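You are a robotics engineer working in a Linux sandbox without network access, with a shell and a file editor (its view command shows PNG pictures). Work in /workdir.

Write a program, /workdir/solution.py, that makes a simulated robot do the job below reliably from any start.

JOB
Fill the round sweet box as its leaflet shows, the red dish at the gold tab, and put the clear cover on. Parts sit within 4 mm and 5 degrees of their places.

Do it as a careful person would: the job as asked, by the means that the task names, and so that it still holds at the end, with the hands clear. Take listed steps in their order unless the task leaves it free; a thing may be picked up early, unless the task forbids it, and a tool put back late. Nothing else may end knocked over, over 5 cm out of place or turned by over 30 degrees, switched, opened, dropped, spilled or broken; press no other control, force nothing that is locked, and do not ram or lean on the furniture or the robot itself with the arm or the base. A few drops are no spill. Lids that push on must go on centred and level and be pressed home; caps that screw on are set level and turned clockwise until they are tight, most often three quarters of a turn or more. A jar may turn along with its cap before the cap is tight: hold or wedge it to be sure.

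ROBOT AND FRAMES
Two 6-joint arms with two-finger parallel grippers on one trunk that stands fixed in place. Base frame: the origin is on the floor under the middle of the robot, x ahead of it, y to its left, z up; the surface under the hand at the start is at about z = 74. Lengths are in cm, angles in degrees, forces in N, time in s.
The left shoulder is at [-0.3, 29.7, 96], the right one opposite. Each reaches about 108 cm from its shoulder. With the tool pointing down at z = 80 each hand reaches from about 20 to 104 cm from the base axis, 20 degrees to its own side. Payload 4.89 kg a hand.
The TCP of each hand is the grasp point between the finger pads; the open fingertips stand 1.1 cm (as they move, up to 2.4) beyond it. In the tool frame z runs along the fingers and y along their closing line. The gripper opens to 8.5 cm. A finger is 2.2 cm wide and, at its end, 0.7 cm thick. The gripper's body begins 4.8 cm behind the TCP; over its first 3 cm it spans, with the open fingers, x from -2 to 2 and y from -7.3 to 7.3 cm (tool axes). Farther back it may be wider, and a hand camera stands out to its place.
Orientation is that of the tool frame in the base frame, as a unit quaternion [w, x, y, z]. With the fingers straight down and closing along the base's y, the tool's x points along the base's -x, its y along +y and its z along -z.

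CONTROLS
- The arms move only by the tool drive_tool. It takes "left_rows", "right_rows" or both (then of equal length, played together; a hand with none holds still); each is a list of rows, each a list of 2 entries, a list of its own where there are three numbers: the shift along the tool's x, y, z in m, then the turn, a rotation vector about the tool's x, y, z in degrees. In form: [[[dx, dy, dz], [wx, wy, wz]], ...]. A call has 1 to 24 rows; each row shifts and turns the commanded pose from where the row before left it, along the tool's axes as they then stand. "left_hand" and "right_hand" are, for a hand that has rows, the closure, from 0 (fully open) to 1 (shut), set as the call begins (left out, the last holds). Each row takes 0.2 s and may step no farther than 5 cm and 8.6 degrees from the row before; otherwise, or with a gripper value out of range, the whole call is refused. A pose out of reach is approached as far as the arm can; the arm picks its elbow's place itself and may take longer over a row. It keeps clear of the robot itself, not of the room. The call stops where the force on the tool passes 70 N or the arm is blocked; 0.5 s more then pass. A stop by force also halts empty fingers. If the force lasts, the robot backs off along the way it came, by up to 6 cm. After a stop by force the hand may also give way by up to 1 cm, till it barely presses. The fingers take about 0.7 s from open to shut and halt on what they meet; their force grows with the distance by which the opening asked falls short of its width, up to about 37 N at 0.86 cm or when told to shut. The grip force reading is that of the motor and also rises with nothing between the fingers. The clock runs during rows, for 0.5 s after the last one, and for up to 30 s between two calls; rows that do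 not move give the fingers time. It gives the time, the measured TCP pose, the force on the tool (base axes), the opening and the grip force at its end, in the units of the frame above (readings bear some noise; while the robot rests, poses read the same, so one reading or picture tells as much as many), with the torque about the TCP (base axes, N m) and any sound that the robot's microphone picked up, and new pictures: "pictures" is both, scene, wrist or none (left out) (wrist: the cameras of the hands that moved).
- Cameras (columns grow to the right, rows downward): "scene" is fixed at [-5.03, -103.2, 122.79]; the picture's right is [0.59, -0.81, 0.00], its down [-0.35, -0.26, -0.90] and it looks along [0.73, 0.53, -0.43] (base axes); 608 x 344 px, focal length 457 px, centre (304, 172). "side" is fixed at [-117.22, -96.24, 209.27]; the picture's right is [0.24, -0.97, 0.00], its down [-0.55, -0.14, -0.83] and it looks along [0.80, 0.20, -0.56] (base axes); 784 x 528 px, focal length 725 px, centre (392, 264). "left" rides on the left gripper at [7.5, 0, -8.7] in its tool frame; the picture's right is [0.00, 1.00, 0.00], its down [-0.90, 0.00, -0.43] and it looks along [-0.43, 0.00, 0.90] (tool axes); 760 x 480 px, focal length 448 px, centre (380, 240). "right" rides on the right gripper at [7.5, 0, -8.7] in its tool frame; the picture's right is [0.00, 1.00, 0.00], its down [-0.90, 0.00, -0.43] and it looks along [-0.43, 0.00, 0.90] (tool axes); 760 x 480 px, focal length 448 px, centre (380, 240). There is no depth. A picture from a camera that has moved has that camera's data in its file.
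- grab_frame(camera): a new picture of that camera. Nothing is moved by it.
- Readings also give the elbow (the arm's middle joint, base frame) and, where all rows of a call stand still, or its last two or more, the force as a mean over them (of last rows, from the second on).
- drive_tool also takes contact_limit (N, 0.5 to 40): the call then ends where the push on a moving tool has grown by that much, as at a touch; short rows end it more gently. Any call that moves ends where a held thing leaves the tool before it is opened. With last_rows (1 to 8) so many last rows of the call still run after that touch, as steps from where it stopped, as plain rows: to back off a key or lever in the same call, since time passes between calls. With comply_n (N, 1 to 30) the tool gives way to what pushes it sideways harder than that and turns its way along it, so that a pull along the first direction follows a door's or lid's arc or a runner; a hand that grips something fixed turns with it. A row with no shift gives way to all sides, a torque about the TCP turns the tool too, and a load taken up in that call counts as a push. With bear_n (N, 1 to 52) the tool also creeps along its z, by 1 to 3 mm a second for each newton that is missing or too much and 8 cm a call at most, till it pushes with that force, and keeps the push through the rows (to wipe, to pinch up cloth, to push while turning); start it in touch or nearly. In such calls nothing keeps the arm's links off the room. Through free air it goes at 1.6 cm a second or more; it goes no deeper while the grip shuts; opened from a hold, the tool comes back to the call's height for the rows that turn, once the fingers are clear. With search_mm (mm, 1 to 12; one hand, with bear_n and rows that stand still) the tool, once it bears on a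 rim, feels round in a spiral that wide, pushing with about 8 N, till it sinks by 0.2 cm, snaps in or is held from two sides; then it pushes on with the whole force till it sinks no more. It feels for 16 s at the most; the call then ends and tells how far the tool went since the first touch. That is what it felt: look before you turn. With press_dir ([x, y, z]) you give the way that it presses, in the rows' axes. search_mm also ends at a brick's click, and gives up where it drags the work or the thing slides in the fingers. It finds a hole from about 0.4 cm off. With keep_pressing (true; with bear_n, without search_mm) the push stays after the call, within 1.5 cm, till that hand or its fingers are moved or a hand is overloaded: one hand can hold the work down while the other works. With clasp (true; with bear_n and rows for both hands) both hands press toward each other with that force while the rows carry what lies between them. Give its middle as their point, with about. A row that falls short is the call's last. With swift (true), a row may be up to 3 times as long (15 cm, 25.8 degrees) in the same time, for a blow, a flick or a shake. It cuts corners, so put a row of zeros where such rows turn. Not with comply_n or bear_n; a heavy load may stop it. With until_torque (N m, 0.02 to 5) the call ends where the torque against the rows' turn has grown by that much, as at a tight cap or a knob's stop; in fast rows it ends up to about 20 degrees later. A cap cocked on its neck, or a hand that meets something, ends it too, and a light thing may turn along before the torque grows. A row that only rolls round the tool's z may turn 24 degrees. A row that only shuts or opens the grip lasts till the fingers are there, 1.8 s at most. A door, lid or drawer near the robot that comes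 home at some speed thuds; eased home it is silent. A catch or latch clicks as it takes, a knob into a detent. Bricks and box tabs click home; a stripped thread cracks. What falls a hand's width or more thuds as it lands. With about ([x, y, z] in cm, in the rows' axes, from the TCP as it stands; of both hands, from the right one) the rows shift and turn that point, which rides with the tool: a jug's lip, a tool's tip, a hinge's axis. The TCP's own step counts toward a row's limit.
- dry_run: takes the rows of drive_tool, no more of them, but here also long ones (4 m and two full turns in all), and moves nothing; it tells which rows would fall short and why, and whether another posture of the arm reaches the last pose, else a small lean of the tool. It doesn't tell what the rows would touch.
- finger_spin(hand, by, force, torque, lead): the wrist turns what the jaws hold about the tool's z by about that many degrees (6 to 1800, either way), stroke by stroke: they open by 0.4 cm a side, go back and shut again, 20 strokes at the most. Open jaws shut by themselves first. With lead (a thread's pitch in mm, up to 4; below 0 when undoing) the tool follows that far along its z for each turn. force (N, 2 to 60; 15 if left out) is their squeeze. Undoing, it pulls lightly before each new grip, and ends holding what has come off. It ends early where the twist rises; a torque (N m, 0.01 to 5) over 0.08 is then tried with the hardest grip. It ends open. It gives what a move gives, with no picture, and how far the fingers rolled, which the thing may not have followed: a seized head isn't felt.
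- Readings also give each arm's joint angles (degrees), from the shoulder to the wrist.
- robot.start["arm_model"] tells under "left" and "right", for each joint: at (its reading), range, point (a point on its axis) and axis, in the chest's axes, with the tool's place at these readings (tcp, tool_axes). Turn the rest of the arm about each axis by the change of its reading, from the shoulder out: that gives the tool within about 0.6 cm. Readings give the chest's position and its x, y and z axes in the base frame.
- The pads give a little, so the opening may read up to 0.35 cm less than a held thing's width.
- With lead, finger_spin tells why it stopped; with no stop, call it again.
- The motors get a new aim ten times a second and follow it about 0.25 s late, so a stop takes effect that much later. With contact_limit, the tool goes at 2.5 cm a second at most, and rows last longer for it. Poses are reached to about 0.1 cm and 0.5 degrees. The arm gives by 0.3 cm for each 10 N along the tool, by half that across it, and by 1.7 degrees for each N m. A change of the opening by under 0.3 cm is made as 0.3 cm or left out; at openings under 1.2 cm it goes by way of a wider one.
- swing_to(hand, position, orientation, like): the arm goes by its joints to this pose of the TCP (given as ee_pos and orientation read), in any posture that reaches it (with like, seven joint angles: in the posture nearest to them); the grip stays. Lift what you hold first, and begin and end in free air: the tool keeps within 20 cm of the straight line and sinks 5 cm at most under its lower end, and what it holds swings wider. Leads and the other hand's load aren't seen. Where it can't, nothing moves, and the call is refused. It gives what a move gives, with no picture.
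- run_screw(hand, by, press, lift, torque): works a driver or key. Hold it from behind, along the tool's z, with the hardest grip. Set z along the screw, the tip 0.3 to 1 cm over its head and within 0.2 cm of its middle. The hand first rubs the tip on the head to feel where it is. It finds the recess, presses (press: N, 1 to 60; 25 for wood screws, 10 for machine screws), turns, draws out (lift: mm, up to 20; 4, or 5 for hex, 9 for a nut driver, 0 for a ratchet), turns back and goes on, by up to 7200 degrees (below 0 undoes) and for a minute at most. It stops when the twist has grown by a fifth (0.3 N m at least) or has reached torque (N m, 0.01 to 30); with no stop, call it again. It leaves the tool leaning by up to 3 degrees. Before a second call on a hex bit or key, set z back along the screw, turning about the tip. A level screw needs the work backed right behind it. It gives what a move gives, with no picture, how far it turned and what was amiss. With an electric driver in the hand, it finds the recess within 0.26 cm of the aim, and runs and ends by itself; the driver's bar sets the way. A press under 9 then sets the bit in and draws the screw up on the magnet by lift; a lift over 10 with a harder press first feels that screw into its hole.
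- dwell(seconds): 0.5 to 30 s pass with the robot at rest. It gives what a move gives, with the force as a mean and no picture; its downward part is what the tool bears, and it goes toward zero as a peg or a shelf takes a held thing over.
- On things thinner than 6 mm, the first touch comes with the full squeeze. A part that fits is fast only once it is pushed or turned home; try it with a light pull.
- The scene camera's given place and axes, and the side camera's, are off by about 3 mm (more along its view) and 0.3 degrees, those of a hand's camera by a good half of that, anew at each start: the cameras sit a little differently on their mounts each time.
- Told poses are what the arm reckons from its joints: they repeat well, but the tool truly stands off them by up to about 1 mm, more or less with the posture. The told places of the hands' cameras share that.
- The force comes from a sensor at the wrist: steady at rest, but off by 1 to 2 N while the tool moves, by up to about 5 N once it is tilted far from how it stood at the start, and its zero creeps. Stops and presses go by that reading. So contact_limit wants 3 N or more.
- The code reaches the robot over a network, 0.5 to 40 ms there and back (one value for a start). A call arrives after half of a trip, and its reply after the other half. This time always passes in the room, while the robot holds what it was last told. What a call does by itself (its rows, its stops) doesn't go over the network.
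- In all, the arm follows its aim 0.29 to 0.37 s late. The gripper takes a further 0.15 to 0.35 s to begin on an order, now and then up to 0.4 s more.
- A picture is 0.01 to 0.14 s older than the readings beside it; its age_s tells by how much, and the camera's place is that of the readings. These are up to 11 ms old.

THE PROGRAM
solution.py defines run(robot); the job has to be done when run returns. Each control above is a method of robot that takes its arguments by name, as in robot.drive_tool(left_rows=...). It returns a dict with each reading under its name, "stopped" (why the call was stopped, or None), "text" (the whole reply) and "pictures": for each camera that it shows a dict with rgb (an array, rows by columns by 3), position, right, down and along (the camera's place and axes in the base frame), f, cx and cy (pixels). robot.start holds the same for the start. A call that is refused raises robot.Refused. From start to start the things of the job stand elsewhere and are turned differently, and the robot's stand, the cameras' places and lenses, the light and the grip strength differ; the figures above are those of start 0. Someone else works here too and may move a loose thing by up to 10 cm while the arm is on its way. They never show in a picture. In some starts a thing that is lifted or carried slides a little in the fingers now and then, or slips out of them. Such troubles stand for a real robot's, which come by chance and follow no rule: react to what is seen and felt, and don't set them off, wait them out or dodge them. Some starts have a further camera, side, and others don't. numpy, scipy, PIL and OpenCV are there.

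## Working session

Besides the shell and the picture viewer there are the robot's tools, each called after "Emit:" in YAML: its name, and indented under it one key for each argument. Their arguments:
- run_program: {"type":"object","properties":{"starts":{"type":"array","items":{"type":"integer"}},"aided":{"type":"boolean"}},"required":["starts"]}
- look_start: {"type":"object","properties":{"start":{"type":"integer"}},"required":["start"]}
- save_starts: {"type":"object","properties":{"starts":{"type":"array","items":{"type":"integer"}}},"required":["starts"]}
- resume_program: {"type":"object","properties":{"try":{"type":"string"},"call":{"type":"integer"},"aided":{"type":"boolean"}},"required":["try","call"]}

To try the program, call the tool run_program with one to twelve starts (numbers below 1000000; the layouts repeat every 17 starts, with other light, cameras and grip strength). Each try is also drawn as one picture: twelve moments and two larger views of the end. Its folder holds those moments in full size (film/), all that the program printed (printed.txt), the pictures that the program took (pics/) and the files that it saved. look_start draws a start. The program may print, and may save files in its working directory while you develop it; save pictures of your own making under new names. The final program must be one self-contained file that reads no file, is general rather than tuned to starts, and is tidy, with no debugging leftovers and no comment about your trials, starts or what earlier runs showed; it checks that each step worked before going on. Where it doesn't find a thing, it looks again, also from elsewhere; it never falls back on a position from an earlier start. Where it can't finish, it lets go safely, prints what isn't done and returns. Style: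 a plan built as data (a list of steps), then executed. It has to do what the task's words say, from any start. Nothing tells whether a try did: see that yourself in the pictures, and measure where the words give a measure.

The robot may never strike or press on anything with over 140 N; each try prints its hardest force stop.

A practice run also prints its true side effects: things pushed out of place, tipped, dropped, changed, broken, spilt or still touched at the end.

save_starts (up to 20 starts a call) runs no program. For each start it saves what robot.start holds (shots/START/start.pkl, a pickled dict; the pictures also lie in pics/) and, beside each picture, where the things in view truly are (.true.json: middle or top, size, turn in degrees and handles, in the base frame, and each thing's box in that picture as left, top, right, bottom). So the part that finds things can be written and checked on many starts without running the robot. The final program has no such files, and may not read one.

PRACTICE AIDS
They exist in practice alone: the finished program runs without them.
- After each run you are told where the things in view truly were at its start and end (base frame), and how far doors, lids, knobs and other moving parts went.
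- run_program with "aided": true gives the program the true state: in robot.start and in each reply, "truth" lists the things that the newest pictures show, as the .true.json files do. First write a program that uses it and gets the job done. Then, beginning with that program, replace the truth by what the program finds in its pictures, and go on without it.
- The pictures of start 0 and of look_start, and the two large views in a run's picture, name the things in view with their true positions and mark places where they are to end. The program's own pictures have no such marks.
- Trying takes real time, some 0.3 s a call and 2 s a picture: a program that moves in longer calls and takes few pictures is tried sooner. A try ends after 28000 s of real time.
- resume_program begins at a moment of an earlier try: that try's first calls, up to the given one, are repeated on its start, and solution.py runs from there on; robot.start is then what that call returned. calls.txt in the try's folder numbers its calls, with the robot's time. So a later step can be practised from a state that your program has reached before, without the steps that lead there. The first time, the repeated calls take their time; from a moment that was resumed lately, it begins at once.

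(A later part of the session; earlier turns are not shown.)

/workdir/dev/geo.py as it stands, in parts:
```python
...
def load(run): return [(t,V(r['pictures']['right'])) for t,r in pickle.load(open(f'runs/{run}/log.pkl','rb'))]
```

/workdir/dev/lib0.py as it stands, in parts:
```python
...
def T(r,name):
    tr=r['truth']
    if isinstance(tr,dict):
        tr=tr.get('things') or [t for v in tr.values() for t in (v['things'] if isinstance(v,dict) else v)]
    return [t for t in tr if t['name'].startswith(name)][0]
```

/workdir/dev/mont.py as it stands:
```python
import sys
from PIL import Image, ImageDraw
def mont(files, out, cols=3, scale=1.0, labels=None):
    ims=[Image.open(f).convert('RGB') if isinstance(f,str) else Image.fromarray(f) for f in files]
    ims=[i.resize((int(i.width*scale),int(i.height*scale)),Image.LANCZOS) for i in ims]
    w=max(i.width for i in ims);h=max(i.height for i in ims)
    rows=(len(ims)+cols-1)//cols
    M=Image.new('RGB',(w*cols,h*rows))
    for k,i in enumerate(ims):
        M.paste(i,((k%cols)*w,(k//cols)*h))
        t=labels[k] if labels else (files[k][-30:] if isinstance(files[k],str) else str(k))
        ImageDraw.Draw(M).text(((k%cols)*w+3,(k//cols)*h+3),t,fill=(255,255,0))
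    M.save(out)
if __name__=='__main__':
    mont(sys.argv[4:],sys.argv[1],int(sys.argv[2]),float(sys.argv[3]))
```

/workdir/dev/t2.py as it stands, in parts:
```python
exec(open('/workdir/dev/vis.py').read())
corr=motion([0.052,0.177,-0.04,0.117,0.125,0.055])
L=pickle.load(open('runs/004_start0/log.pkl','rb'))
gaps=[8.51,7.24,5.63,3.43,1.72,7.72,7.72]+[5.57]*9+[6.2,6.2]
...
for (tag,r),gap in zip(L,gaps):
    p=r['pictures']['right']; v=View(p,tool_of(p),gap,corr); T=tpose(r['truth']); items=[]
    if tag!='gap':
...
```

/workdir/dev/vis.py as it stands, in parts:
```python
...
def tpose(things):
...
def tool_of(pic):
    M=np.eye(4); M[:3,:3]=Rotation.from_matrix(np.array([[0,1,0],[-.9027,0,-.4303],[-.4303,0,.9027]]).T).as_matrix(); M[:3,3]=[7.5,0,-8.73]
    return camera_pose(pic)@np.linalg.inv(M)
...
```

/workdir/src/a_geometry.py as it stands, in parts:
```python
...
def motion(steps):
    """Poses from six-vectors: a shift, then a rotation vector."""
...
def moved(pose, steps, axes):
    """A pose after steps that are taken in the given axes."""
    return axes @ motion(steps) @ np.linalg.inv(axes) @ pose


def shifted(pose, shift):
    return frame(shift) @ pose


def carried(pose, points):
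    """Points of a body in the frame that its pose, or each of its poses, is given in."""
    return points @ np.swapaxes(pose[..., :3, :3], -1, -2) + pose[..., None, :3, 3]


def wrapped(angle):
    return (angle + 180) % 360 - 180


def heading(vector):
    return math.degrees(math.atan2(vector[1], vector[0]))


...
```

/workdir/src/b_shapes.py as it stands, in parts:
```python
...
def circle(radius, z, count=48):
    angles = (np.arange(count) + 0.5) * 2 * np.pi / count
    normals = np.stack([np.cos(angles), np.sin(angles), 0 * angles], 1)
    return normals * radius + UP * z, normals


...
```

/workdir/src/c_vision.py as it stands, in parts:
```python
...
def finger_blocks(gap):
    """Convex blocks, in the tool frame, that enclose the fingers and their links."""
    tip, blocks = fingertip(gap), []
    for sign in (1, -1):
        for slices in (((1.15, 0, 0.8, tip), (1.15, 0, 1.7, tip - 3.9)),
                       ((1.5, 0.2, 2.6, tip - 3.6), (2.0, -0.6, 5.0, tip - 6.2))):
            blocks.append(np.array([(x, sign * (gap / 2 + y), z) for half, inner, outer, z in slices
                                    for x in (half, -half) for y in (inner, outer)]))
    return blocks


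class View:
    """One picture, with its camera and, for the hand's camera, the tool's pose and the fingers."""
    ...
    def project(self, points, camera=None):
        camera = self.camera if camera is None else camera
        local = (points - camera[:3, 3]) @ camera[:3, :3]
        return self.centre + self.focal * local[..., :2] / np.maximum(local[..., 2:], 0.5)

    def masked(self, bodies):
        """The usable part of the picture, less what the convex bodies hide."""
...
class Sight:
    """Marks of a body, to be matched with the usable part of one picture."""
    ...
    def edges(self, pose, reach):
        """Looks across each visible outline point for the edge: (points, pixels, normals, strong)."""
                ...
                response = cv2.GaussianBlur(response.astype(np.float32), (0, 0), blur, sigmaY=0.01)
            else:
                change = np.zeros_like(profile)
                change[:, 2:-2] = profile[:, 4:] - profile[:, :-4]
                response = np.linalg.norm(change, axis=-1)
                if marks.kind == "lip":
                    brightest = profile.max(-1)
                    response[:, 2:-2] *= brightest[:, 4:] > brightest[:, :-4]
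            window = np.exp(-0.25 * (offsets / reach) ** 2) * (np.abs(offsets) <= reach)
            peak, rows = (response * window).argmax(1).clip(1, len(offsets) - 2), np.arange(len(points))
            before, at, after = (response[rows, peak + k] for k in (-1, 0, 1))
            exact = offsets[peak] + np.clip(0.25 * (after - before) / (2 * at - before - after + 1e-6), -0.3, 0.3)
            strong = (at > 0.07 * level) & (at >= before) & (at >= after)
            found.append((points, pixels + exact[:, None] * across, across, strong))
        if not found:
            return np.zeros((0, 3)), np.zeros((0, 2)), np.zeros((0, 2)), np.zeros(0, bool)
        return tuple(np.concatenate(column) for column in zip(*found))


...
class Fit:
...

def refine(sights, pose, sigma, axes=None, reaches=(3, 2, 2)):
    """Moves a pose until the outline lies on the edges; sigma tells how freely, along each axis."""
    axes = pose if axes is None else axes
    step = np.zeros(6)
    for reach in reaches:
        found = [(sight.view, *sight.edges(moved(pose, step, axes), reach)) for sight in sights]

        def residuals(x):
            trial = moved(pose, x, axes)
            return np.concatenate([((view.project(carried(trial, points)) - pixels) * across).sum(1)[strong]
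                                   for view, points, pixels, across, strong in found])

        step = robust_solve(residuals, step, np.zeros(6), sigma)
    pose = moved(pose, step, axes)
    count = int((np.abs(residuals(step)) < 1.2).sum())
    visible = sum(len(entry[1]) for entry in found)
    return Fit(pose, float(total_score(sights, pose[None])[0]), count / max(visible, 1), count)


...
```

```bash
cd /workdir; python3 dev/t2.py; cat dev/fitdish.py; cat dev/fitbox.py
```

```text
pre 0.04s 0.77 0.27 35 vs truth [ 0.21 -0.01  0.01 -0.47 -1.23 -0.19] in tool [-0.   -0.06 -3.82 -0.5  -1.42  0.01]
down 0.04s 0.82 0.39 52 vs truth [ 0.14  0.09  0.01  0.17 -0.6  -0.32] in tool [-0.08  0.01  0.07  0.21 -0.69 -0.17]
held0 0.04s 0.65 0.37 34 vs truth [ 0.14  0.12 -0.02  0.39 -0.31 -0.08] in tool [ 0.04  0.03  0.03  0.41 -0.42  0.08]
held1 0.04s 0.62 0.35 33 vs truth [ 0.15  0.12 -0.05  0.2  -0.67 -0.45] in tool [ 0.05  0.03  0.02  0.28 -0.81 -0.28]
held2 0.04s 0.69 0.27 25 vs truth [ 0.   -0.06  0.02  0.25 -1.02 -0.59] in tool [ 0.04  0.01  0.04  0.07 -0.89 -0.37]
     box 0.47 0.4 49 [ 61.89 -55.96] -44.28 dish in slot [ 0.05 -0.09  4.2   0.25 -1.02 -0.31]
held3 0.04s 0.66 0.26 24 vs truth [-0.01 -0.07  0.   -0.17 -1.85 -1.12] in tool [ 0.06  0.01  0.04 -0.36 -1.75 -0.9 ]
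     box 0.49 0.36 37 [ 61.92 -55.95] -44.15 dish in slot [ 0.03 -0.15  1.98 -0.17 -1.85 -0.97]
held4 0.03s 0.57 0.58 54 vs truth [-0.04 -0.3   0.18 -1.19 -0.71 -0.39] in tool [ 0.03 -0.23  0.23 -1.36 -0.63 -0.18]
     box 0.42 0.3 21 [ 61.9  -55.95] -44.12 dish in slot [ 0.09 -0.29  0.76 -1.19 -0.71 -0.28]
side 0.03s 0.57 0.49 45 vs truth [ 0.07 -0.11 -0.04 -0.48 -1.8  -1.31] in tool [ 0.07 -0.04  0.07 -0.68 -1.89 -1.05]
     box 0.41 0.27 18 [ 61.91 -56.  ] -44.26 dish in slot [ 0.22 -0.13  0.24 -0.48 -1.8  -1.05]
side 0.04s 0.57 0.39 36 vs truth [ 0.09 -0.05  0.03 -0.18 -2.26 -1.9 ] in tool [ 0.07  0.01  0.03 -0.47 -2.   -1.5 ]
     box 0.41 0.14 10 [ 61.72 -55.92] -44.53 dish in slot [ 0.01  0.04  0.31 -0.17 -2.26 -1.37]
side 0.04s 0.57 0.42 38 vs truth [ 0.01 -0.07 -0.02 -0.03 -1.83 -1.46] in tool [ 0.06  0.01  0.04 -0.28 -1.57 -1.02]
     box 0.44 0.23 17 [ 61.7  -55.91] -44.61 dish in slot [ 0.23  0.17  0.16 -0.02 -1.83 -0.86]
side 0.04s 0.57 0.57 54 vs truth [-0.06 -0.07  0.02  0.25  0.09 -0.37] in tool [ 0.01 -0.04  0.09  0.08  0.14  0.22]
     box 0.42 0.26 18 [ 61.66 -55.97] -44.96 dish in slot [ 0.14 -0.15  0.3   0.25  0.1   0.59]
open 0.04s 0.64 0.12 14 vs truth [-0.02 -0.16  0.01 -0.18  0.28  0.41] in tool [-0.01 -0.15  0.09 -0.28  0.28 -0.02]
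     box 0.41 0.07 5 [ 61.65 -56.  ] -44.87 dish in slot [ 0.18  0.08 -0.01 -0.18  0.28  0.28]
after 0.04s 0.78 0.2 27 vs truth [ 0.01 -0.35  0.19 -2.01 -0.29  0.23] in tool [ 0.01 -0.36 -4.73 -2.11 -0.24 -0.19]
     box 0.47 0.32 49 [ 61.63 -55.99] -45.23 dish in slot [ 0.22 -0.07  0.17 -2.01 -0.29  0.46]
import sys; sys.path.insert(0,'dev')
from geo import *
from mont import mont
L=load('003_start0')
corr=np.array([0.052,0.177,-0.04,0.117,0.125,0.055])
views=[v for t,v in L if t=='red']
H=np.pi/7
def outline(R,a,d,rc):
    # x outward from the wedge's apex (box centre)
    Rc,ac,dc=R-rc,a+rc,d+rc
    e=np.array([np.cos(H),np.sin(H)]); m=np.array([-np.sin(H),np.cos(H)])
    t1=(ac+dc*m[0])/e[0]; A=t1*e-dc*m
    B=np.sqrt(Rc**2-dc**2)*e-dc*m; b=np.arctan2(B[1],B[0])
    P=[];N=[]
    for t in np.linspace(0.05,.95,8): P.append([ac,A[1]*t]);N.append(np.pi)
    for t in np.linspace(np.pi,np.pi/2+H,5)[1:-1]: P.append(A);N.append(t)
    for t in np.linspace(0.02,.98,20): P.append(A+(B-A)*t);N.append(np.pi/2+H)
    for t in np.linspace(np.pi/2+H,b,7)[1:-1]: P.append(B);N.append(t)
    for t in np.linspace(b,0.01,16): P.append([Rc*np.cos(t),Rc*np.sin(t)]);N.append(t)
    P=np.array(P);N=np.array(N);N=np.stack([np.cos(N),np.sin(N)],1)
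    P=np.vstack([P,P[::-1]*[1,-1]]);N=np.vstack([N,N[::-1]*[1,-1]])
    return P+rc*N,N
names='x y yaw R a d rc w ztop inset zbot'.split()
x=np.array([41.7,-49.3,-174,9.2,3.6,.3,.4,.25,77.8,0.0,74.0])
def model(x):
    P,N=outline(*x[3:7]); P=P-[(x[3]+x[4])/2,0]; c,s=np.cos(np.radians(x[2])),np.sin(np.radians(x[2])); Rm=np.array([[c,s],[-s,c]])
    P=P@Rm+x[:2];N=N@Rm; z=np.ones((len(P),1)); N3=np.hstack([N,0*z])
    return {'out':(np.hstack([P,z*x[8]]),N3),'in':(np.hstack([P-N*x[7],z*x[8]]),N3),'bot':(np.hstack([P-N*x[9],z*x[10]]),N3)}
for Ls in (3,3,2.5,2,2):
    obs=[];M=model(x);ims=[]
    for v in views:
        im=cv2.resize(v.rgb,None,fx=3,fy=3,interpolation=cv2.INTER_CUBIC)
        f=cv2.GaussianBlur(v.rgb.astype(np.float32),(0,0),.7)
        for k,(P,N) in M.items():
            T=np.cross([0,0,1],N)
            uv=v.proj(P,corr); t=v.proj(P+T*.05,corr)-uv; t/=np.linalg.norm(t,axis=1)[:,None]; n=np.stack([t[:,1],-t[:,0]],1)
            face=((v.pos-P)*N).sum(1)
            ok={'out':face<-.3,'in':face<99,'bot':face>2}[k]
            s=np.arange(-Ls-1,Ls+1.01,.1); q=(uv[:,None]+s[None,:,None]*n[:,None]).astype(np.float32)
            pr=cv2.remap(f,q[...,0],q[...,1],cv2.INTER_CUBIC)
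            g=np.linalg.norm(np.gradient(cv2.GaussianBlur(pr,(0,0),sigmaX=4,sigmaY=.01),axis=1),axis=2)
            g[:,np.abs(s)>Ls]=-1e9; j=g.argmax(1); ok&=np.abs(s[j])<Ls-.1
            tg=uv+s[j][:,None]*n
            obs.append((v,k,ok,tg[ok],n[ok]))
            for p in uv[ok]: cv2.circle(im,(int(p[0]*3+1.5),int(p[1]*3+1.5)),1,(0,255,255),-1)
        c=(v.proj(np.array([x[0],x[1],77]),corr)*3).astype(int); ims.append(im[max(0,c[1]-380):c[1]+380,c[0]-400:c[0]+400])
    def res(x):
        M=model(x)
        return np.concatenate([((v.proj(M[k][0][ok],corr)-tg)*n).sum(1) for v,k,ok,tg,n in obs]+[[(x[10]-74)*100]])
    r=least_squares(res,x,loss='cauchy',f_scale=.7); x=r.x
    print(dict(zip(names,x.round(3))),np.median(np.abs(r.fun)))
mont(ims,'dev/a.png',3,.75)
import sys; sys.path.insert(0,'dev')
from geo import *
from mont import mont
L=load('003_start0')
views=[v for t,v in L if t=='box']
def finger(uv):
    u=np.abs(uv[:,0]-380); return (uv[:,1]>295)&(u>145)|(uv[:,0]<8)|(uv[:,0]>752)|(uv[:,1]<8)|(uv[:,1]>472)
names=['x','y','yaw','zd','ro','rb','zb','ri','zf','zc']
x0=np.array([62.0,-55.9,-44,75.7,9.9,10.6,74.5,9.4,74.5,76.0]+[0]*6)
def circ(x,r,z,n=120):
    a=np.arange(n)*2*np.pi/n
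    return np.stack([x[0]+r*np.cos(a),x[1]+r*np.sin(a),a*0+z],1),np.stack([-np.sin(a),np.cos(a),a*0],1)
def model(x):
    a=np.radians(x[2]+(np.arange(7)+.5)*360/7); r=np.linspace(3.8,8.6,14)
    A,R=[q.ravel() for q in np.meshgrid(a,r)]
    D=(np.stack([x[0]+R*np.cos(A),x[1]+R*np.sin(A),A*0+x[3]],1),np.stack([np.cos(A),np.sin(A),A*0],1))
    return {'div':D,'ro':circ(x,x[4],76.3),'rb':circ(x,x[5],x[6]),'floor':circ(x,x[7],x[8]),'cham':circ(x,x[7],x[9])}
x=x0.copy()
for it,Ls in enumerate((10,6,4,3,3)):
    obs=[];M=model(x);ims=[]
    for v in views:
        im=v.rgb.copy()
        f=v.rgb.astype(np.float32)+8; f=cv2.GaussianBlur(f,(0,0),.7)
        red=(f[...,0]-f[...,1])/(f[...,0]+f[...,1]); red2=f[...,0]-f[...,1]; gold=f[...,1]-f[...,2]
        for k,(P,T) in M.items():
            uv=v.proj(P,x[10:]); t=v.proj(P+T*.05,x[10:])-uv; t/=np.linalg.norm(t,axis=1)[:,None]; n=np.stack([t[:,1],-t[:,0]],1)
            ok=~finger(uv)
            def rad(z): return np.linalg.norm(v.back(uv,z,x[10:])[:,:2]-x[:2],axis=1)
            if k!='div':
                n*=np.sign(((v.proj(P+(P-[x[0],x[1],P[0,2]])*.01,x[10:])-uv)*n).sum(1))[:,None]
            if k=='ro': ok&=rad(x[6])>x[5]+.1
            if k=='rb': ok&=(rad(76.3)>x[4]+.1)&(rad(74)>x[5]-.1)
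            if k=='floor': ok&=rad(x[9])<x[7]-.1
            if k=='cham': ok&=rad(x[8])>x[7]+.1
            s=np.arange(-Ls-4,Ls+4.01,.25); q=(uv[:,None]+s[None,:,None]*n[:,None]).astype(np.float32)
            F={'div':gold,'ro':f[...,1],'rb':f[...,1],'floor':red2,'cham':red2}[k]
            pr=cv2.remap(F,q[...,0],q[...,1],cv2.INTER_LINEAR)
            if k=='div': g=cv2.GaussianBlur(pr,(0,0),sigmaX=6,sigmaY=.01)
            else: g=np.gradient(pr,axis=1)
            g[:,np.abs(s)>Ls]=-1e9; j=g.argmax(1); ok&=np.abs(s[j])<Ls
            tg=uv+s[j][:,None]*n
            obs.append((v,k,ok,tg[ok],n[ok]))
            for p in uv[ok]: im[int(round(p[1])),int(round(p[0]))]=(0,255,255)
        ims.append(im)
    def res(x):
        M=model(x)
        return np.concatenate([((v.proj(M[k][0][ok],x[10:])-tg)*n).sum(1) for v,k,ok,tg,n in obs]+[x[10:13]/.2,x[13:]/.2])
    r=least_squares(res,x,loss='cauchy',f_scale=.7); x=r.x
    print(dict(zip(names,x.round(3))),x[10:].round(3),np.median(np.abs(r.fun)))
print(np.sqrt(np.diag(np.linalg.inv(r.jac.T@r.jac))).round(3))
for k in M: print(k,[round(float(np.median(np.abs(((v.proj(model(x)[k][0][ok],x[10:])-tg)*n).sum(1)))),2) for v,kk,ok,tg,n in obs if kk==k and ok.any()])
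mont([ims[i] for i in (1,3,5,0)],'dev/a.png',2,1.2)
```

View /workdir/dev/a.png

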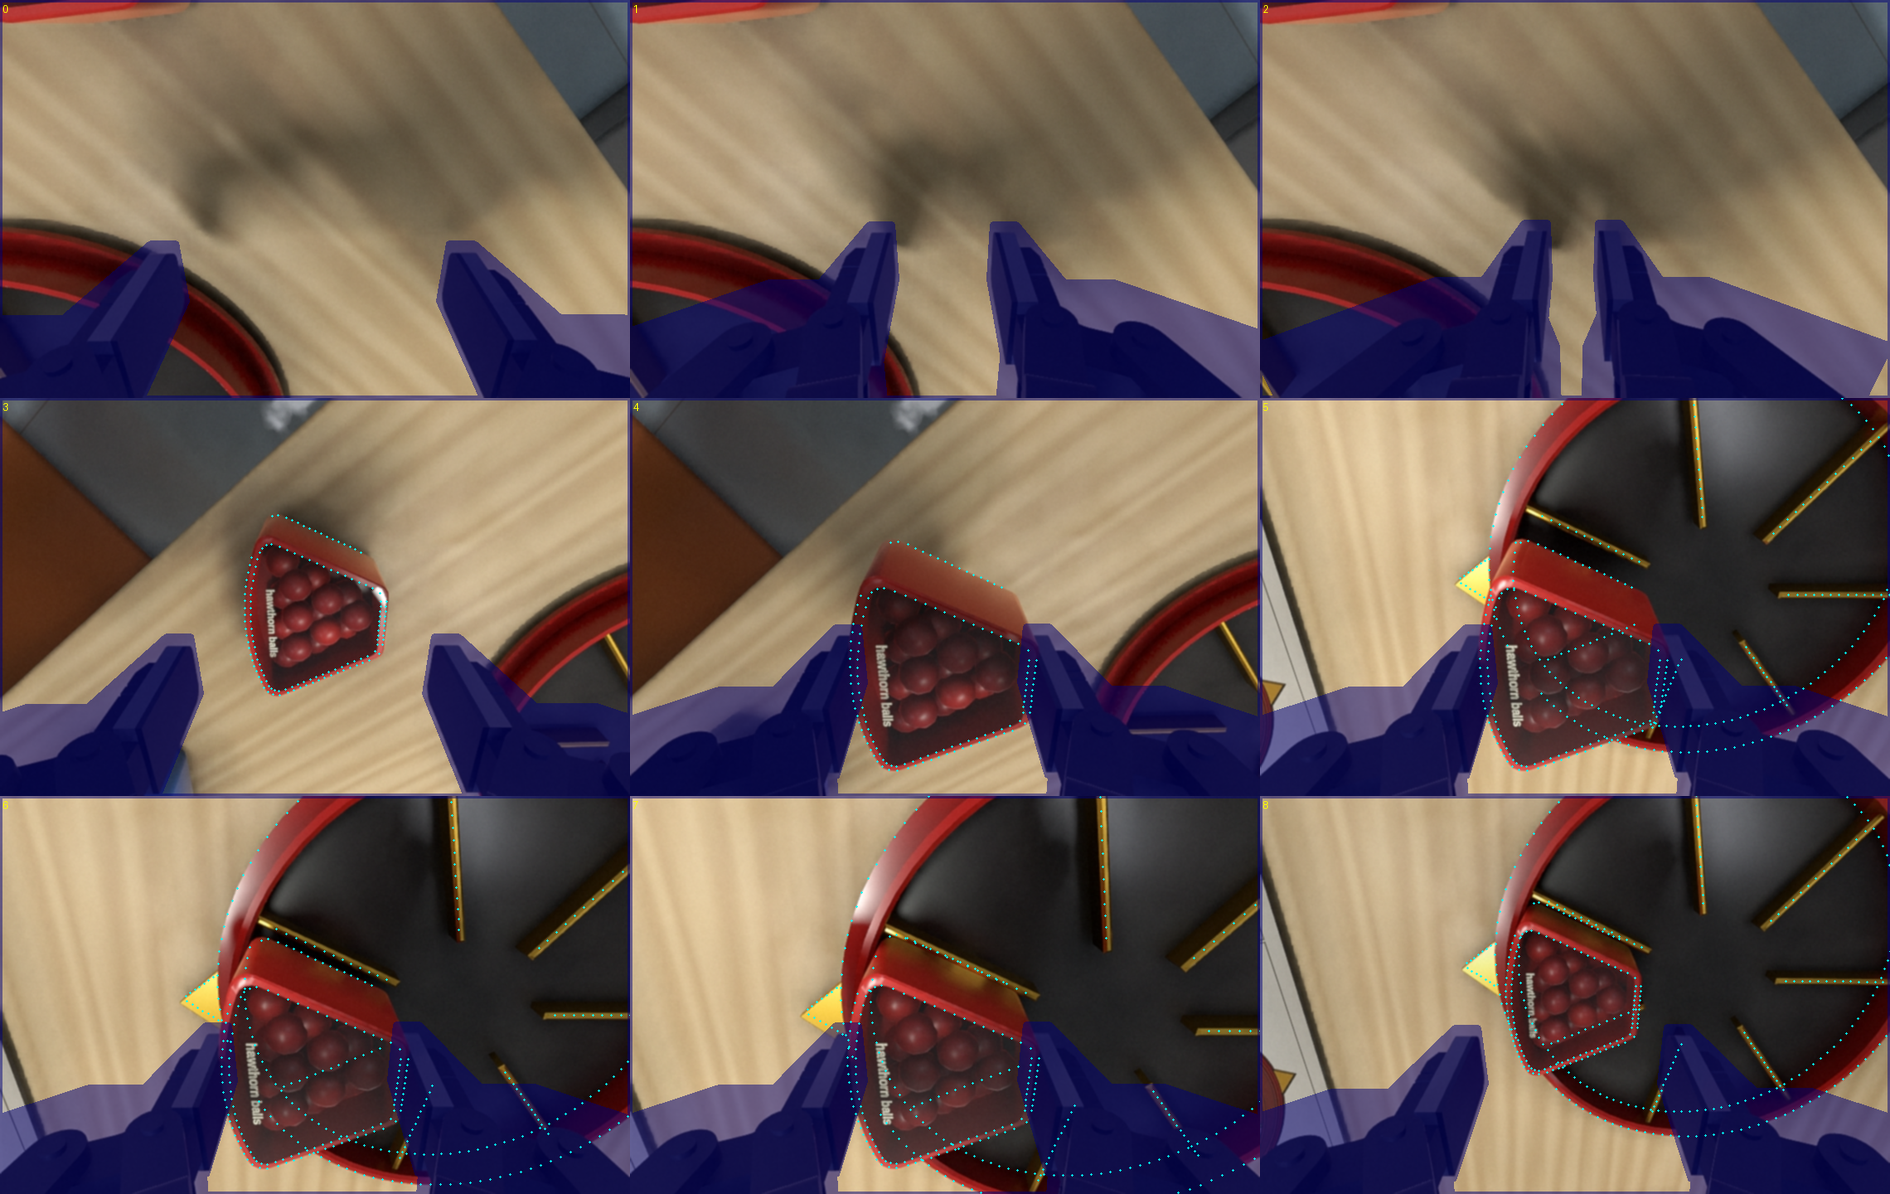

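```bash
cd /workdir; python3 - <<'E'
import re
s=open('src/c_vision.py').read()
old=s[s.index("            window = np.exp(-0.25"):s.index("            found.append((points, pixels + exact")]
new='''            crest = (response >= np.roll(response, 1, 1)) & (response >= np.roll(response, -1, 1))
            worth = response * crest * np.exp(-0.5 * (offsets / reach) ** 2) * (np.abs(offsets) <= reach)
            peak, rows = worth.argmax(1).clip(1, len(offsets) - 2), np.arange(len(points))
            before, at, after = (response[rows, peak + k] for k in (-1, 0, 1))
            exact = offsets[peak] + np.clip(0.25 * (after - before) / (2 * at - before - after + 1e-6), -0.3, 0.3)
            strong = (worth.max(1) > 0) & (at > 0.07 * level)
'''
s=s.replace(old,new)
s=s.replace("reaches=(3, 2, 2)","reaches=(5, 3, 2, 2)")
open('src/c_vision.py','w').write(s)
E
python3 dev/t2.py
```

```text
pre 0.04s 0.78 0.33 44 vs truth [ 0.13  0.03  0.01  0.09 -0.02 -0.  ] in tool [-0.08 -0.02 -3.81  0.06 -0.21  0.2 ]
down 0.04s 0.82 0.51 69 vs truth [ 0.14  0.09  0.01  0.11 -0.7  -0.38] in tool [-0.07  0.01  0.07  0.15 -0.8  -0.23]
held0 0.04s 0.66 0.44 41 vs truth [ 0.15  0.12 -0.02  0.2  -0.72 -0.42] in tool [ 0.05  0.03  0.03  0.22 -0.83 -0.26]
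held1 0.04s 0.62 0.4 38 vs truth [ 0.15  0.12 -0.05  0.17 -0.74 -0.55] in tool [ 0.05  0.03  0.02  0.25 -0.89 -0.38]
held2 0.04s 0.69 0.33 31 vs truth [ 0.02 -0.07  0.01  0.09 -1.37 -0.83] in tool [ 0.06  0.01  0.04 -0.09 -1.24 -0.6 ]
     box 0.46 0.57 69 [ 61.88 -55.96] -44.43 dish in slot [ 0.08 -0.07  4.19  0.1  -1.37 -0.4 ]
held3 0.04s 0.65 0.35 32 vs truth [-0.   -0.08  0.01 -0.2  -1.86 -1.18] in tool [ 0.07 -0.    0.05 -0.39 -1.76 -0.97]
     box 0.46 0.32 33 [ 61.88 -55.95] -44.57 dish in slot [ 0.06 -0.09  1.99 -0.19 -1.86 -0.62]
held4 0.04s 0.57 0.69 64 vs truth [-0.05 -0.28  0.17 -1.1  -0.52 -0.29] in tool [ 0.02 -0.21  0.22 -1.26 -0.43 -0.08]
     box 0.4 0.27 19 [ 61.89 -55.93] -44.47 dish in slot [ 0.1  -0.24  0.75 -1.09 -0.52  0.18]
side 0.04s 0.56 0.6 55 vs truth [ 0.07 -0.12 -0.03 -0.57 -1.86 -1.32] in tool [ 0.07 -0.05  0.08 -0.77 -1.95 -1.05]
     box 0.4 0.16 11 [ 61.89 -55.99] -44.56 dish in slot [ 0.24 -0.1   0.25 -0.56 -1.86 -0.76]
side 0.04s 0.56 0.45 41 vs truth [ 0.1  -0.06  0.04 -0.31 -2.52 -2.01] in tool [ 0.08  0.    0.04 -0.6  -2.27 -1.6 ]
     box 0.4 0.21 15 [ 61.71 -55.9 ] -44.93 dish in slot [ 0.05  0.07  0.32 -0.29 -2.52 -1.08]
side 0.04s 0.57 0.49 46 vs truth [ 0.02 -0.06 -0.03  0.06 -2.   -1.37] in tool [ 0.07  0.02  0.03 -0.18 -1.73 -0.93]
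     box 0.43 0.29 22 [ 61.68 -55.9 ] -44.92 dish in slot [ 0.27  0.22  0.15  0.08 -2.   -0.45]
side 0.04s 0.57 0.64 60 vs truth [-0.06 -0.08  0.02  0.2   0.02 -0.4 ] in tool [ 0.02 -0.05  0.1   0.03  0.06  0.19]
     box 0.41 0.21 14 [ 61.64 -55.95] -45.36 dish in slot [ 0.18 -0.11  0.3   0.2   0.02  0.96]
open 0.04s 0.63 0.15 16 vs truth [-0.   -0.2   0.05 -0.46  0.05  0.28] in tool [ 0.01 -0.19  0.13 -0.56  0.05 -0.15]
     box 0.41 0.2 14 [ 61.63 -55.98] -45.3 dish in slot [ 0.22  0.08  0.03 -0.46  0.05  0.58]
after 0.04s 0.78 0.33 44 vs truth [-0.   -0.34  0.18 -1.94 -0.11  0.23] in tool [ 0.   -0.35 -4.74 -2.04 -0.06 -0.19]
     box 0.47 0.42 64 [ 61.63 -55.98] -45.22 dish in slot [ 0.21 -0.07  0.16 -1.94 -0.11  0.45]
```

```bash
cd /workdir; cat > dev/t3.py <<'E'
exec(open('/workdir/dev/vis.py').read())
corr=motion([0.052,0.177,-0.04,0.117,0.125,0.055])
L=pickle.load(open('runs/004_start0/log.pkl','rb'))
gaps=[8.51,7.24,5.63,3.43,1.72,7.72,7.72]+[5.57]*9+[6.2,6.2]
ims=[]
for i in (5,9,17):
    (tag,r),gap=L[i],gaps[i]
    p=r['pictures']['right']; v=View(p,tool_of(p),gap,corr); T=tpose(r['truth'])
    im=cv2.resize(np.clip(v.colour,0,255).astype(np.uint8),None,fx=2,fy=2,interpolation=cv2.INTER_CUBIC)
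    for name in ('red','box'):
        if name=='box' and i==5: continue
        sh=SHAPES[name]; c=v.clear if name=='red' else v.masked([carried(T['red'],SHAPES['red'].corners)])
        si=Sight(v,sh.marks,c)
        f=refine([si],shifted(T[name],(-.13,-.05,0)),(1,1,1 if name=='red' else 0,0,0,10))
        for m in sh.marks:
            pts,px,ac,st=Sight(v,[m],c).edges(f.pose,2)
            if len(pts)==0: continue
            res=((v.project(carried(f.pose,pts))-px)*ac).sum(1)
            print(tag,name,m.kind,len(pts),st.sum(),np.median(res[st]).round(2) if st.any() else None,np.median(np.abs(res[st])).round(2) if st.any() else None)
            for q,s_ in zip(px,st): cv2.circle(im,(int((q[0]+.5)*2),int((q[1]+.5)*2)),2,(0,255,255) if s_ else (255,0,255),-1)
    ims.append(im)
mont(ims[1:],'dev/a.png',1,1)
E
python3 dev/t3.py
```

```text
pre red lip 68 66 -0.25 0.26
pre red edge 50 50 0.33 0.41
pre red edge 16 15 0.16 0.18
held2 red lip 49 48 -0.39 0.4
held2 red edge 29 28 0.59 0.65
held2 red edge 16 16 1.48 1.48
held2 box line 58 58 0.02 0.35
held2 box edge 11 11 -0.77 0.77
held2 box edge 17 17 -0.64 0.64
held2 box edge 20 19 -0.55 0.62
held2 box edge 13 7 0.85 0.85
after red lip 68 68 -0.03 0.14
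after red edge 50 50 -0.05 0.43
after red edge 16 15 0.26 0.27
after box line 66 66 0.07 0.28
after box edge 25 25 0.01 0.14
after box edge 20 20 -0.26 0.29
after box edge 39 37 -0.11 0.16
after box edge 14 7 0.6 0.68
```

View /workdir/dev/a.png

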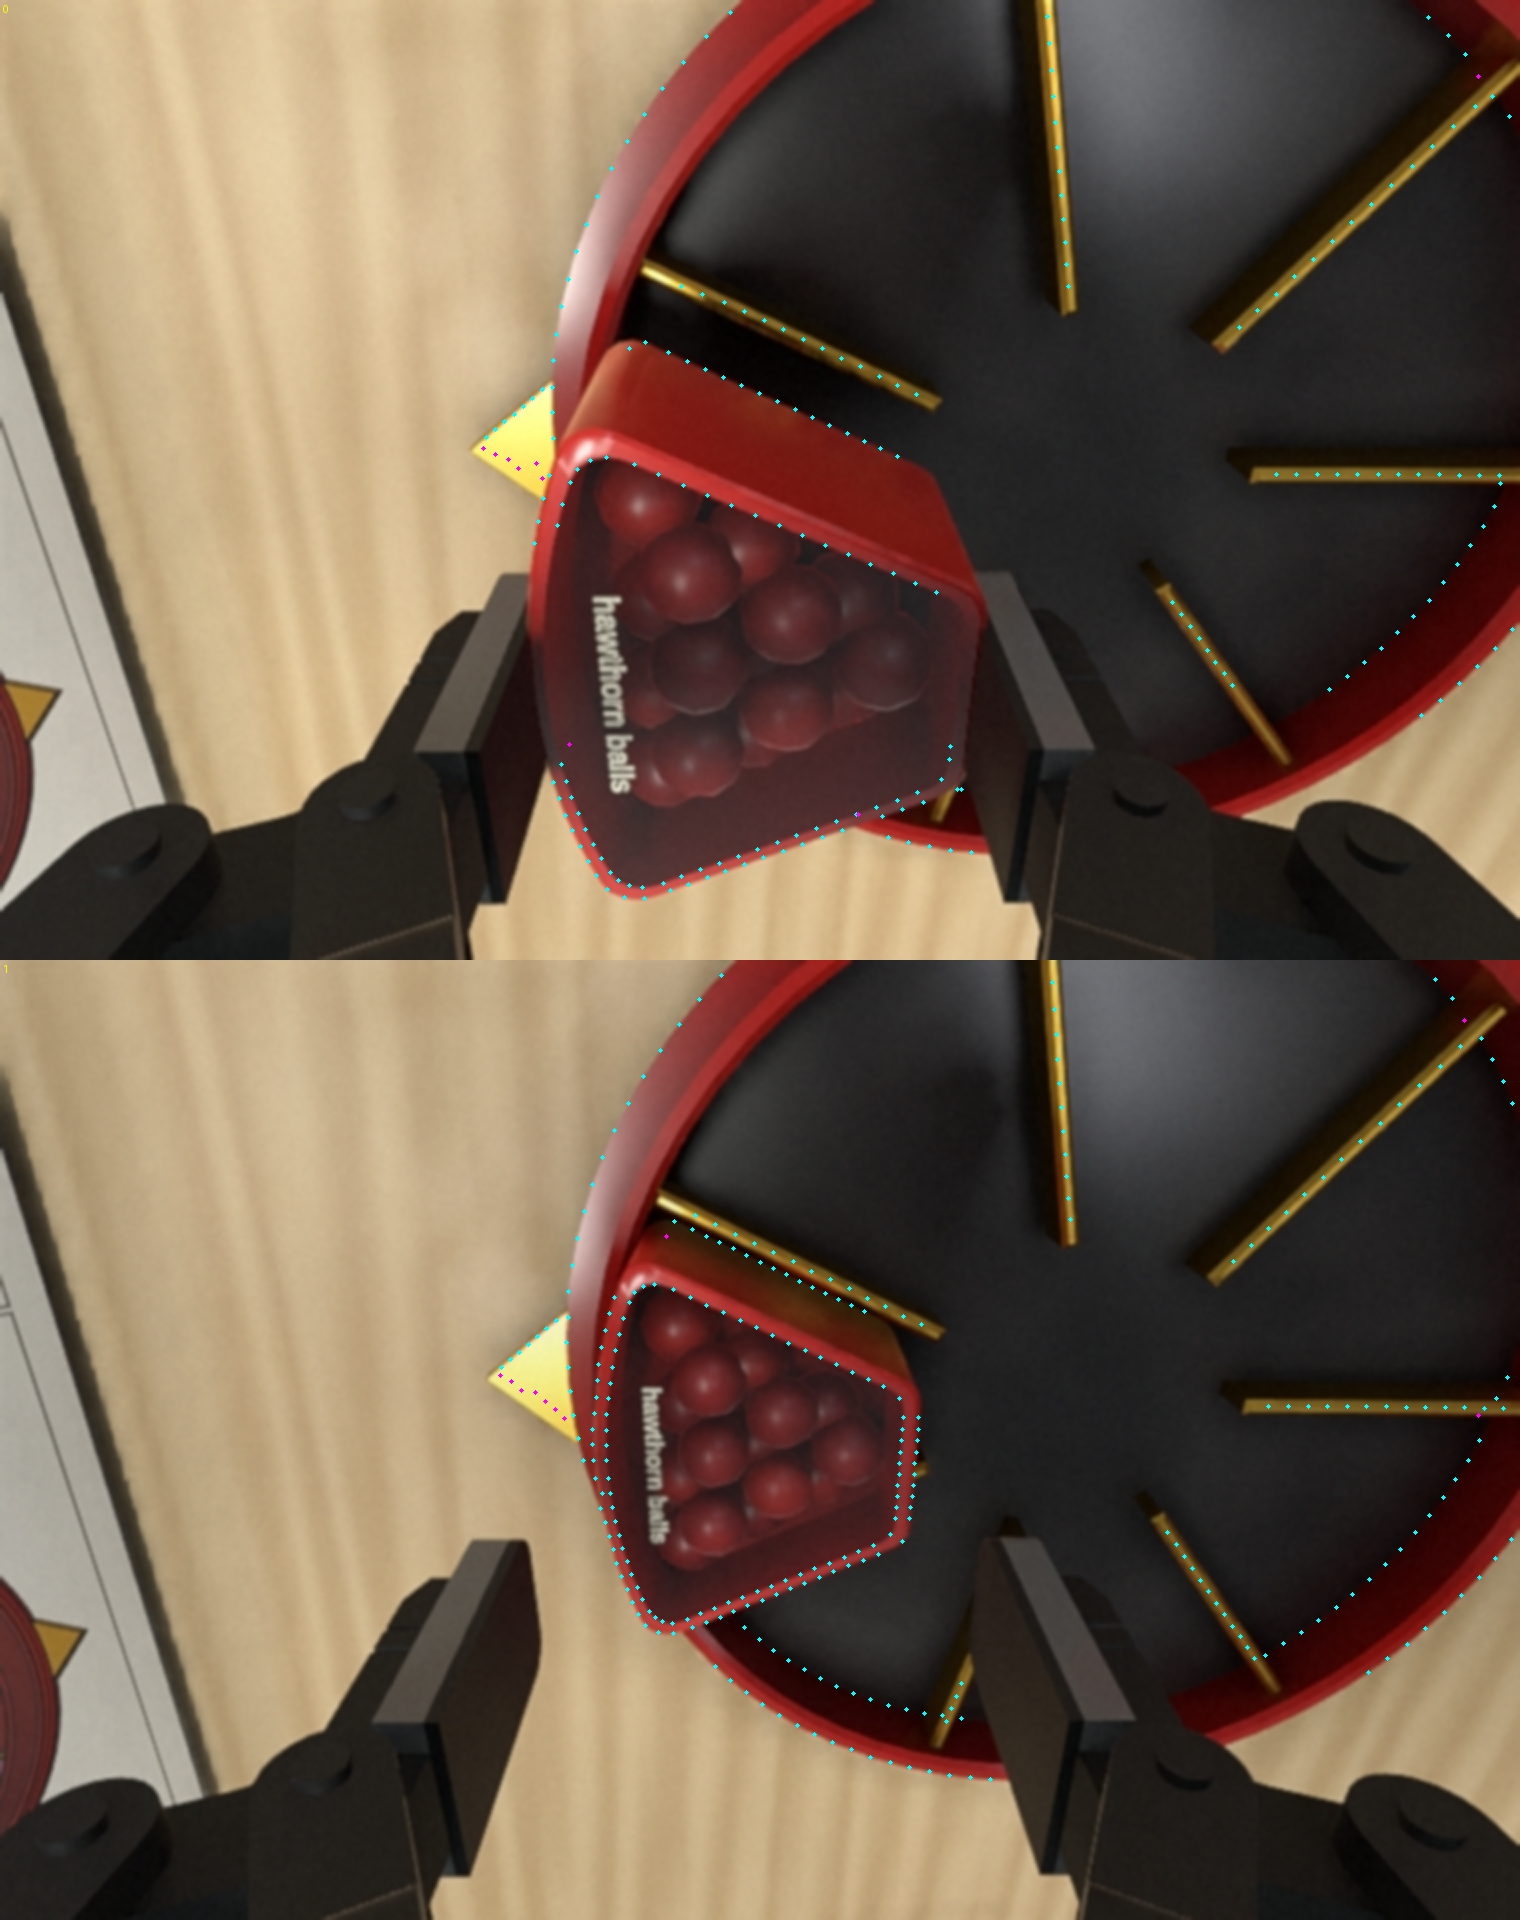

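```bash
cd /workdir; python3 - <<'E'
s=open('src/c_vision.py').read()
s=s.replace('''    pose = moved(pose, step, axes)
    count = int((np.abs(residuals(step)) < 1.2).sum())
''','''    count = int((np.abs(residuals(step)) < 1.2).sum())
    pose = moved(pose, step, axes)
''')
s=s.replace('''        for slices in (((1.15, 0, 0.8, tip), (1.15, 0, 1.7, tip - 3.9)),
                       ((1.5, 0.2, 2.6, tip - 3.6), (2.0, -0.6, 5.0, tip - 6.2))):''','''        for slices in (((1.1, 0.1, 0.75, tip), (1.1, 0.1, 1.5, tip - 3.9)),
                       ((1.4, 0.2, 2.0, tip - 3.9), (1.8, -0.2, 3.6, tip - 6.4))):''')
open('src/c_vision.py','w').write(s)
E
python3 dev/t2.py | cut -c1-150; cat dev/truth.py
python3 - <<'E'
exec(open('/workdir/dev/vis.py').read())
from truth import truth
import collections
names=collections.Counter()
for s in sorted(int(x) for x in os.listdir('shots')):
    S=pickle.load(open(f'shots/{s}/start.pkl','rb'))
    q=S['right_joint angles']; p=np.array(S['right_ee_pos']); o=S['right_orientation']
    R=Rotation.from_quat([o[1],o[2],o[3],o[0]]).as_matrix()
    d=p[:2]-(6,-42); q1=heading(d)-math.degrees(math.asin(13.4/np.hypot(*d))); yaw=heading(-R[:,0])
    if s<3: print(s,q,q1,q1-yaw,S['right_ee_pos'],o,list(S.keys()))
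    if abs(wrapped(q1-yaw-q[6]))>0.6: print('mismatch',s,q,q1,yaw)
print(S['arm_model']['right'])
E
```

```text
pre 0.04s 0.78 0.96 128 vs truth [ 0.13  0.03  0.01  0.09 -0.02 -0.  ] in tool [-0.08 -0.02 -3.81  0.06 -0.21  0.2 ]
down 0.04s 0.82 0.75 101 vs truth [ 0.14  0.09  0.01  0.11 -0.7  -0.38] in tool [-0.07  0.01  0.07  0.15 -0.8  -0.23]
held0 0.04s 0.67 0.82 81 vs truth [ 0.18  0.1  -0.02 -0.36 -1.86 -1.17] in tool [ 0.08  0.01  0.03 -0.33 -1.97 -1.02]
held1 0.04s 0.63 0.86 85 vs truth [ 0.15  0.12 -0.05  0.14 -0.81 -0.58] in tool [ 0.05  0.03  0.02  0.21 -0.96 -0.41]
held2 0.04s 0.7 0.85 83 vs truth [ 0.03 -0.07  0.01 -0.11 -1.78 -1.09] in tool [ 0.07  0.    0.04 -0.29 -1.65 -0.87]
     box 0.48 0.89 116 [ 61.87 -55.95] -44.41 dish in slot [ 0.1  -0.08  4.19 -0.1  -1.78 -0.69]
held3 0.04s 0.64 0.82 81 vs truth [-0.04 -0.07  0.01  0.48 -0.43 -0.24] in tool [ 0.03  0.01  0.05  0.29 -0.33 -0.02]
     box 0.47 0.87 97 [ 61.88 -55.94] -44.54 dish in slot [ 0.03 -0.07  1.99  0.48 -0.42  0.3 ]
held4 0.04s 0.57 0.74 72 vs truth [ 0.   -0.21  0.1  -1.45 -2.59 -1.77] in tool [ 0.08 -0.14  0.15 -1.61 -2.51 -1.55]
     box 0.42 0.86 68 [ 61.88 -55.93] -44.48 dish in slot [ 0.15 -0.17  0.68 -1.44 -2.6  -1.29]
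side 0.04s 0.58 0.81 79 vs truth [ 0.07 -0.12 -0.04 -0.52 -1.82 -1.29] in tool [ 0.07 -0.05  0.08 -0.72 -1.91 -1.03]
     box 0.41 0.85 62 [ 61.89 -55.98] -44.56 dish in slot [ 0.24 -0.1   0.24 -0.51 -1.82 -0.73]
side 0.04s 0.58 0.82 79 vs truth [ 0.09 -0.2   0.15 -1.2  -2.42 -1.61] in tool [ 0.07 -0.14  0.15 -1.48 -2.17 -1.21]
     box 0.41 0.82 63 [ 61.71 -55.9 ] -44.94 dish in slot [ 0.04 -0.08  0.43 -1.18 -2.43 -0.67]
side 0.04s 0.58 0.83 81 vs truth [ 0.02 -0.06 -0.03  0.07 -1.98 -1.37] in tool [ 0.07  0.02  0.03 -0.17 -1.72 -0.93]
     box 0.43 0.8 69 [ 61.68 -55.89] -44.92 dish in slot [ 0.27  0.22  0.15  0.09 -1.98 -0.44]
side 0.04s 0.57 0.96 93 vs truth [-0.06 -0.08  0.03  0.17 -0.02 -0.4 ] in tool [ 0.02 -0.06  0.1   0.01  0.03  0.18]
     box 0.41 0.88 63 [ 61.64 -55.95] -45.36 dish in slot [ 0.18 -0.11  0.31  0.17 -0.01  0.95]
open 0.04s 0.65 0.92 110 vs truth [-0.   -0.19  0.05 -0.41  0.13  0.31] in tool [ 0.   -0.18  0.12 -0.51  0.13 -0.12]
     box 0.41 0.91 67 [ 61.63 -55.98] -45.3 dish in slot [ 0.21  0.09  0.03 -0.41  0.13  0.61]
after 0.04s 0.78 0.92 123 vs truth [-0.   -0.34  0.18 -1.94 -0.11  0.23] in tool [ 0.   -0.35 -4.74 -2.04 -0.06 -0.19]
     box 0.49 0.93 149 [ 61.63 -55.98] -45.22 dish in slot [ 0.21 -0.07  0.16 -1.94 -0.11  0.45]
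import json,glob,pickle,sys
import numpy as np
def truth(s):
    T={}
    for f in glob.glob(f'shots/{s}/pics/*.true.json'):
        for t in json.load(open(f))['things']: T[t['name']]=t
    return T
if __name__=='__main__':
  for s in (sys.argv[1:] or range(17)):
    d=pickle.load(open(f'shots/{s}/start.pkl','rb'))
    T=truth(s)
    print(s,'R',d['right_ee_pos'],d['right_orientation'],'L',d['left_ee_pos'],d['chest position'],list(d['pictures']), d['pictures']['right']['f'],d['pictures']['right']['rgb'].shape)
    print('   ',' | '.join(f"{n.split()[0]} {t['centre'][0]:.0f},{t['centre'][1]:.0f} {t.get('yaw',999):.0f}" for n,t in sorted(T.items())), T['round enamel box']['foot_top_z'], {tuple(t.get('size',())) for t in T.values()})
0 [-35.3, -21.0, 0.0, 115.9, 94.8, 90.0, -35.2] -35.24985104490562 -35.13525940948517 [41.33, -50.56, 108.11] [-0.001, 0.001, 1.0, 0.0] ['stopped', 'text', 'time', 'left_ee_pos', 'left_orientation', 'left_ft_force', 'left_ft_torque', 'left_finger_gap', 'left_grasp_force', 'left_joint angles', 'left_elbow', 'right_ee_pos', 'right_orientation', 'right_ft_force', 'right_ft_torque', 'right_finger_gap', 'right_grasp_force', 'right_joint angles', 'right_elbow', 'chest position', 'chest axes', 'pictures', 'arm_model']
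1 [-28.0, -14.3, 0.0, 112.9, 98.6, 90.0, -28.1] -28.06015890978326 -28.06015890978326 [46.08, -48.18, 107.09] [0.0, 0.0, 1.0, 0.0] ['stopped', 'text', 'time', 'left_ee_pos', 'left_orientation', 'left_ft_force', 'left_ft_torque', 'left_finger_gap', 'left_grasp_force', 'left_joint angles', 'left_elbow', 'right_ee_pos', 'right_orientation', 'right_ft_force', 'right_ft_torque', 'right_finger_gap', 'right_grasp_force', 'right_joint angles', 'right_elbow', 'chest position', 'chest axes', 'pictures', 'arm_model']
2 [-72.2, -12.6, 0.0, 115.2, 102.6, 90.0, -72.2] -72.13248465771018 -72.24707617853917 [30.73, -75.04, 104.71] [0.0, -0.001, 1.0, 0.0] ['stopped', 'text', 'time', 'left_ee_pos', 'left_orientation', 'left_ft_force', 'left_ft_torque', 'left_finger_gap', 'left_grasp_force', 'left_joint angles', 'left_elbow', 'right_ee_pos', 'right_orientation', 'right_ft_force', 'right_ft_torque', 'right_finger_gap', 'right_grasp_force', 'right_joint angles', 'right_elbow', 'chest position', 'chest axes', 'pictures', 'arm_model']
{'at': [-22.04, -20.98, 0.0, 115.95, 95.14, 89.95, -22.05], 'range': [[-170.0, 170.0], [-95.0, 112.0], [0.0, 0.0], [2.0, 164.0], [-66.0, 273.0], [-170.0, 170.0], [-175.0, 175.0]], 'point': [[6.0, -42.0, 0.0], [11.18, -29.21, 0.0], [11.18, -29.21, 0.0], [-7.84, -35.64, 39.68], [28.36, -50.3, 36.29], [33.12, -38.53, 36.29], [42.42, -42.28, 26.32]], 'axis': [[0.0, 0.0, 1.0], [0.3753, 0.9269, 0.0], [0.0, 0.0, 0.0], [0.3753, 0.9269, 0.0], [-0.3753, -0.9269, 0.0], [-0.9269, 0.3753, -0.003], [0.0031, -0.0003, -1.0]], 'slides': [False, False, False, False, False, False, False], 'tcp': [42.47, -42.29, 12.11], 'tool_axes': [[-1.0, -0.0001, -0.0031], [-0.0001, 1.0, -0.0004], [0.0031, -0.0003, -1.0]]}
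```

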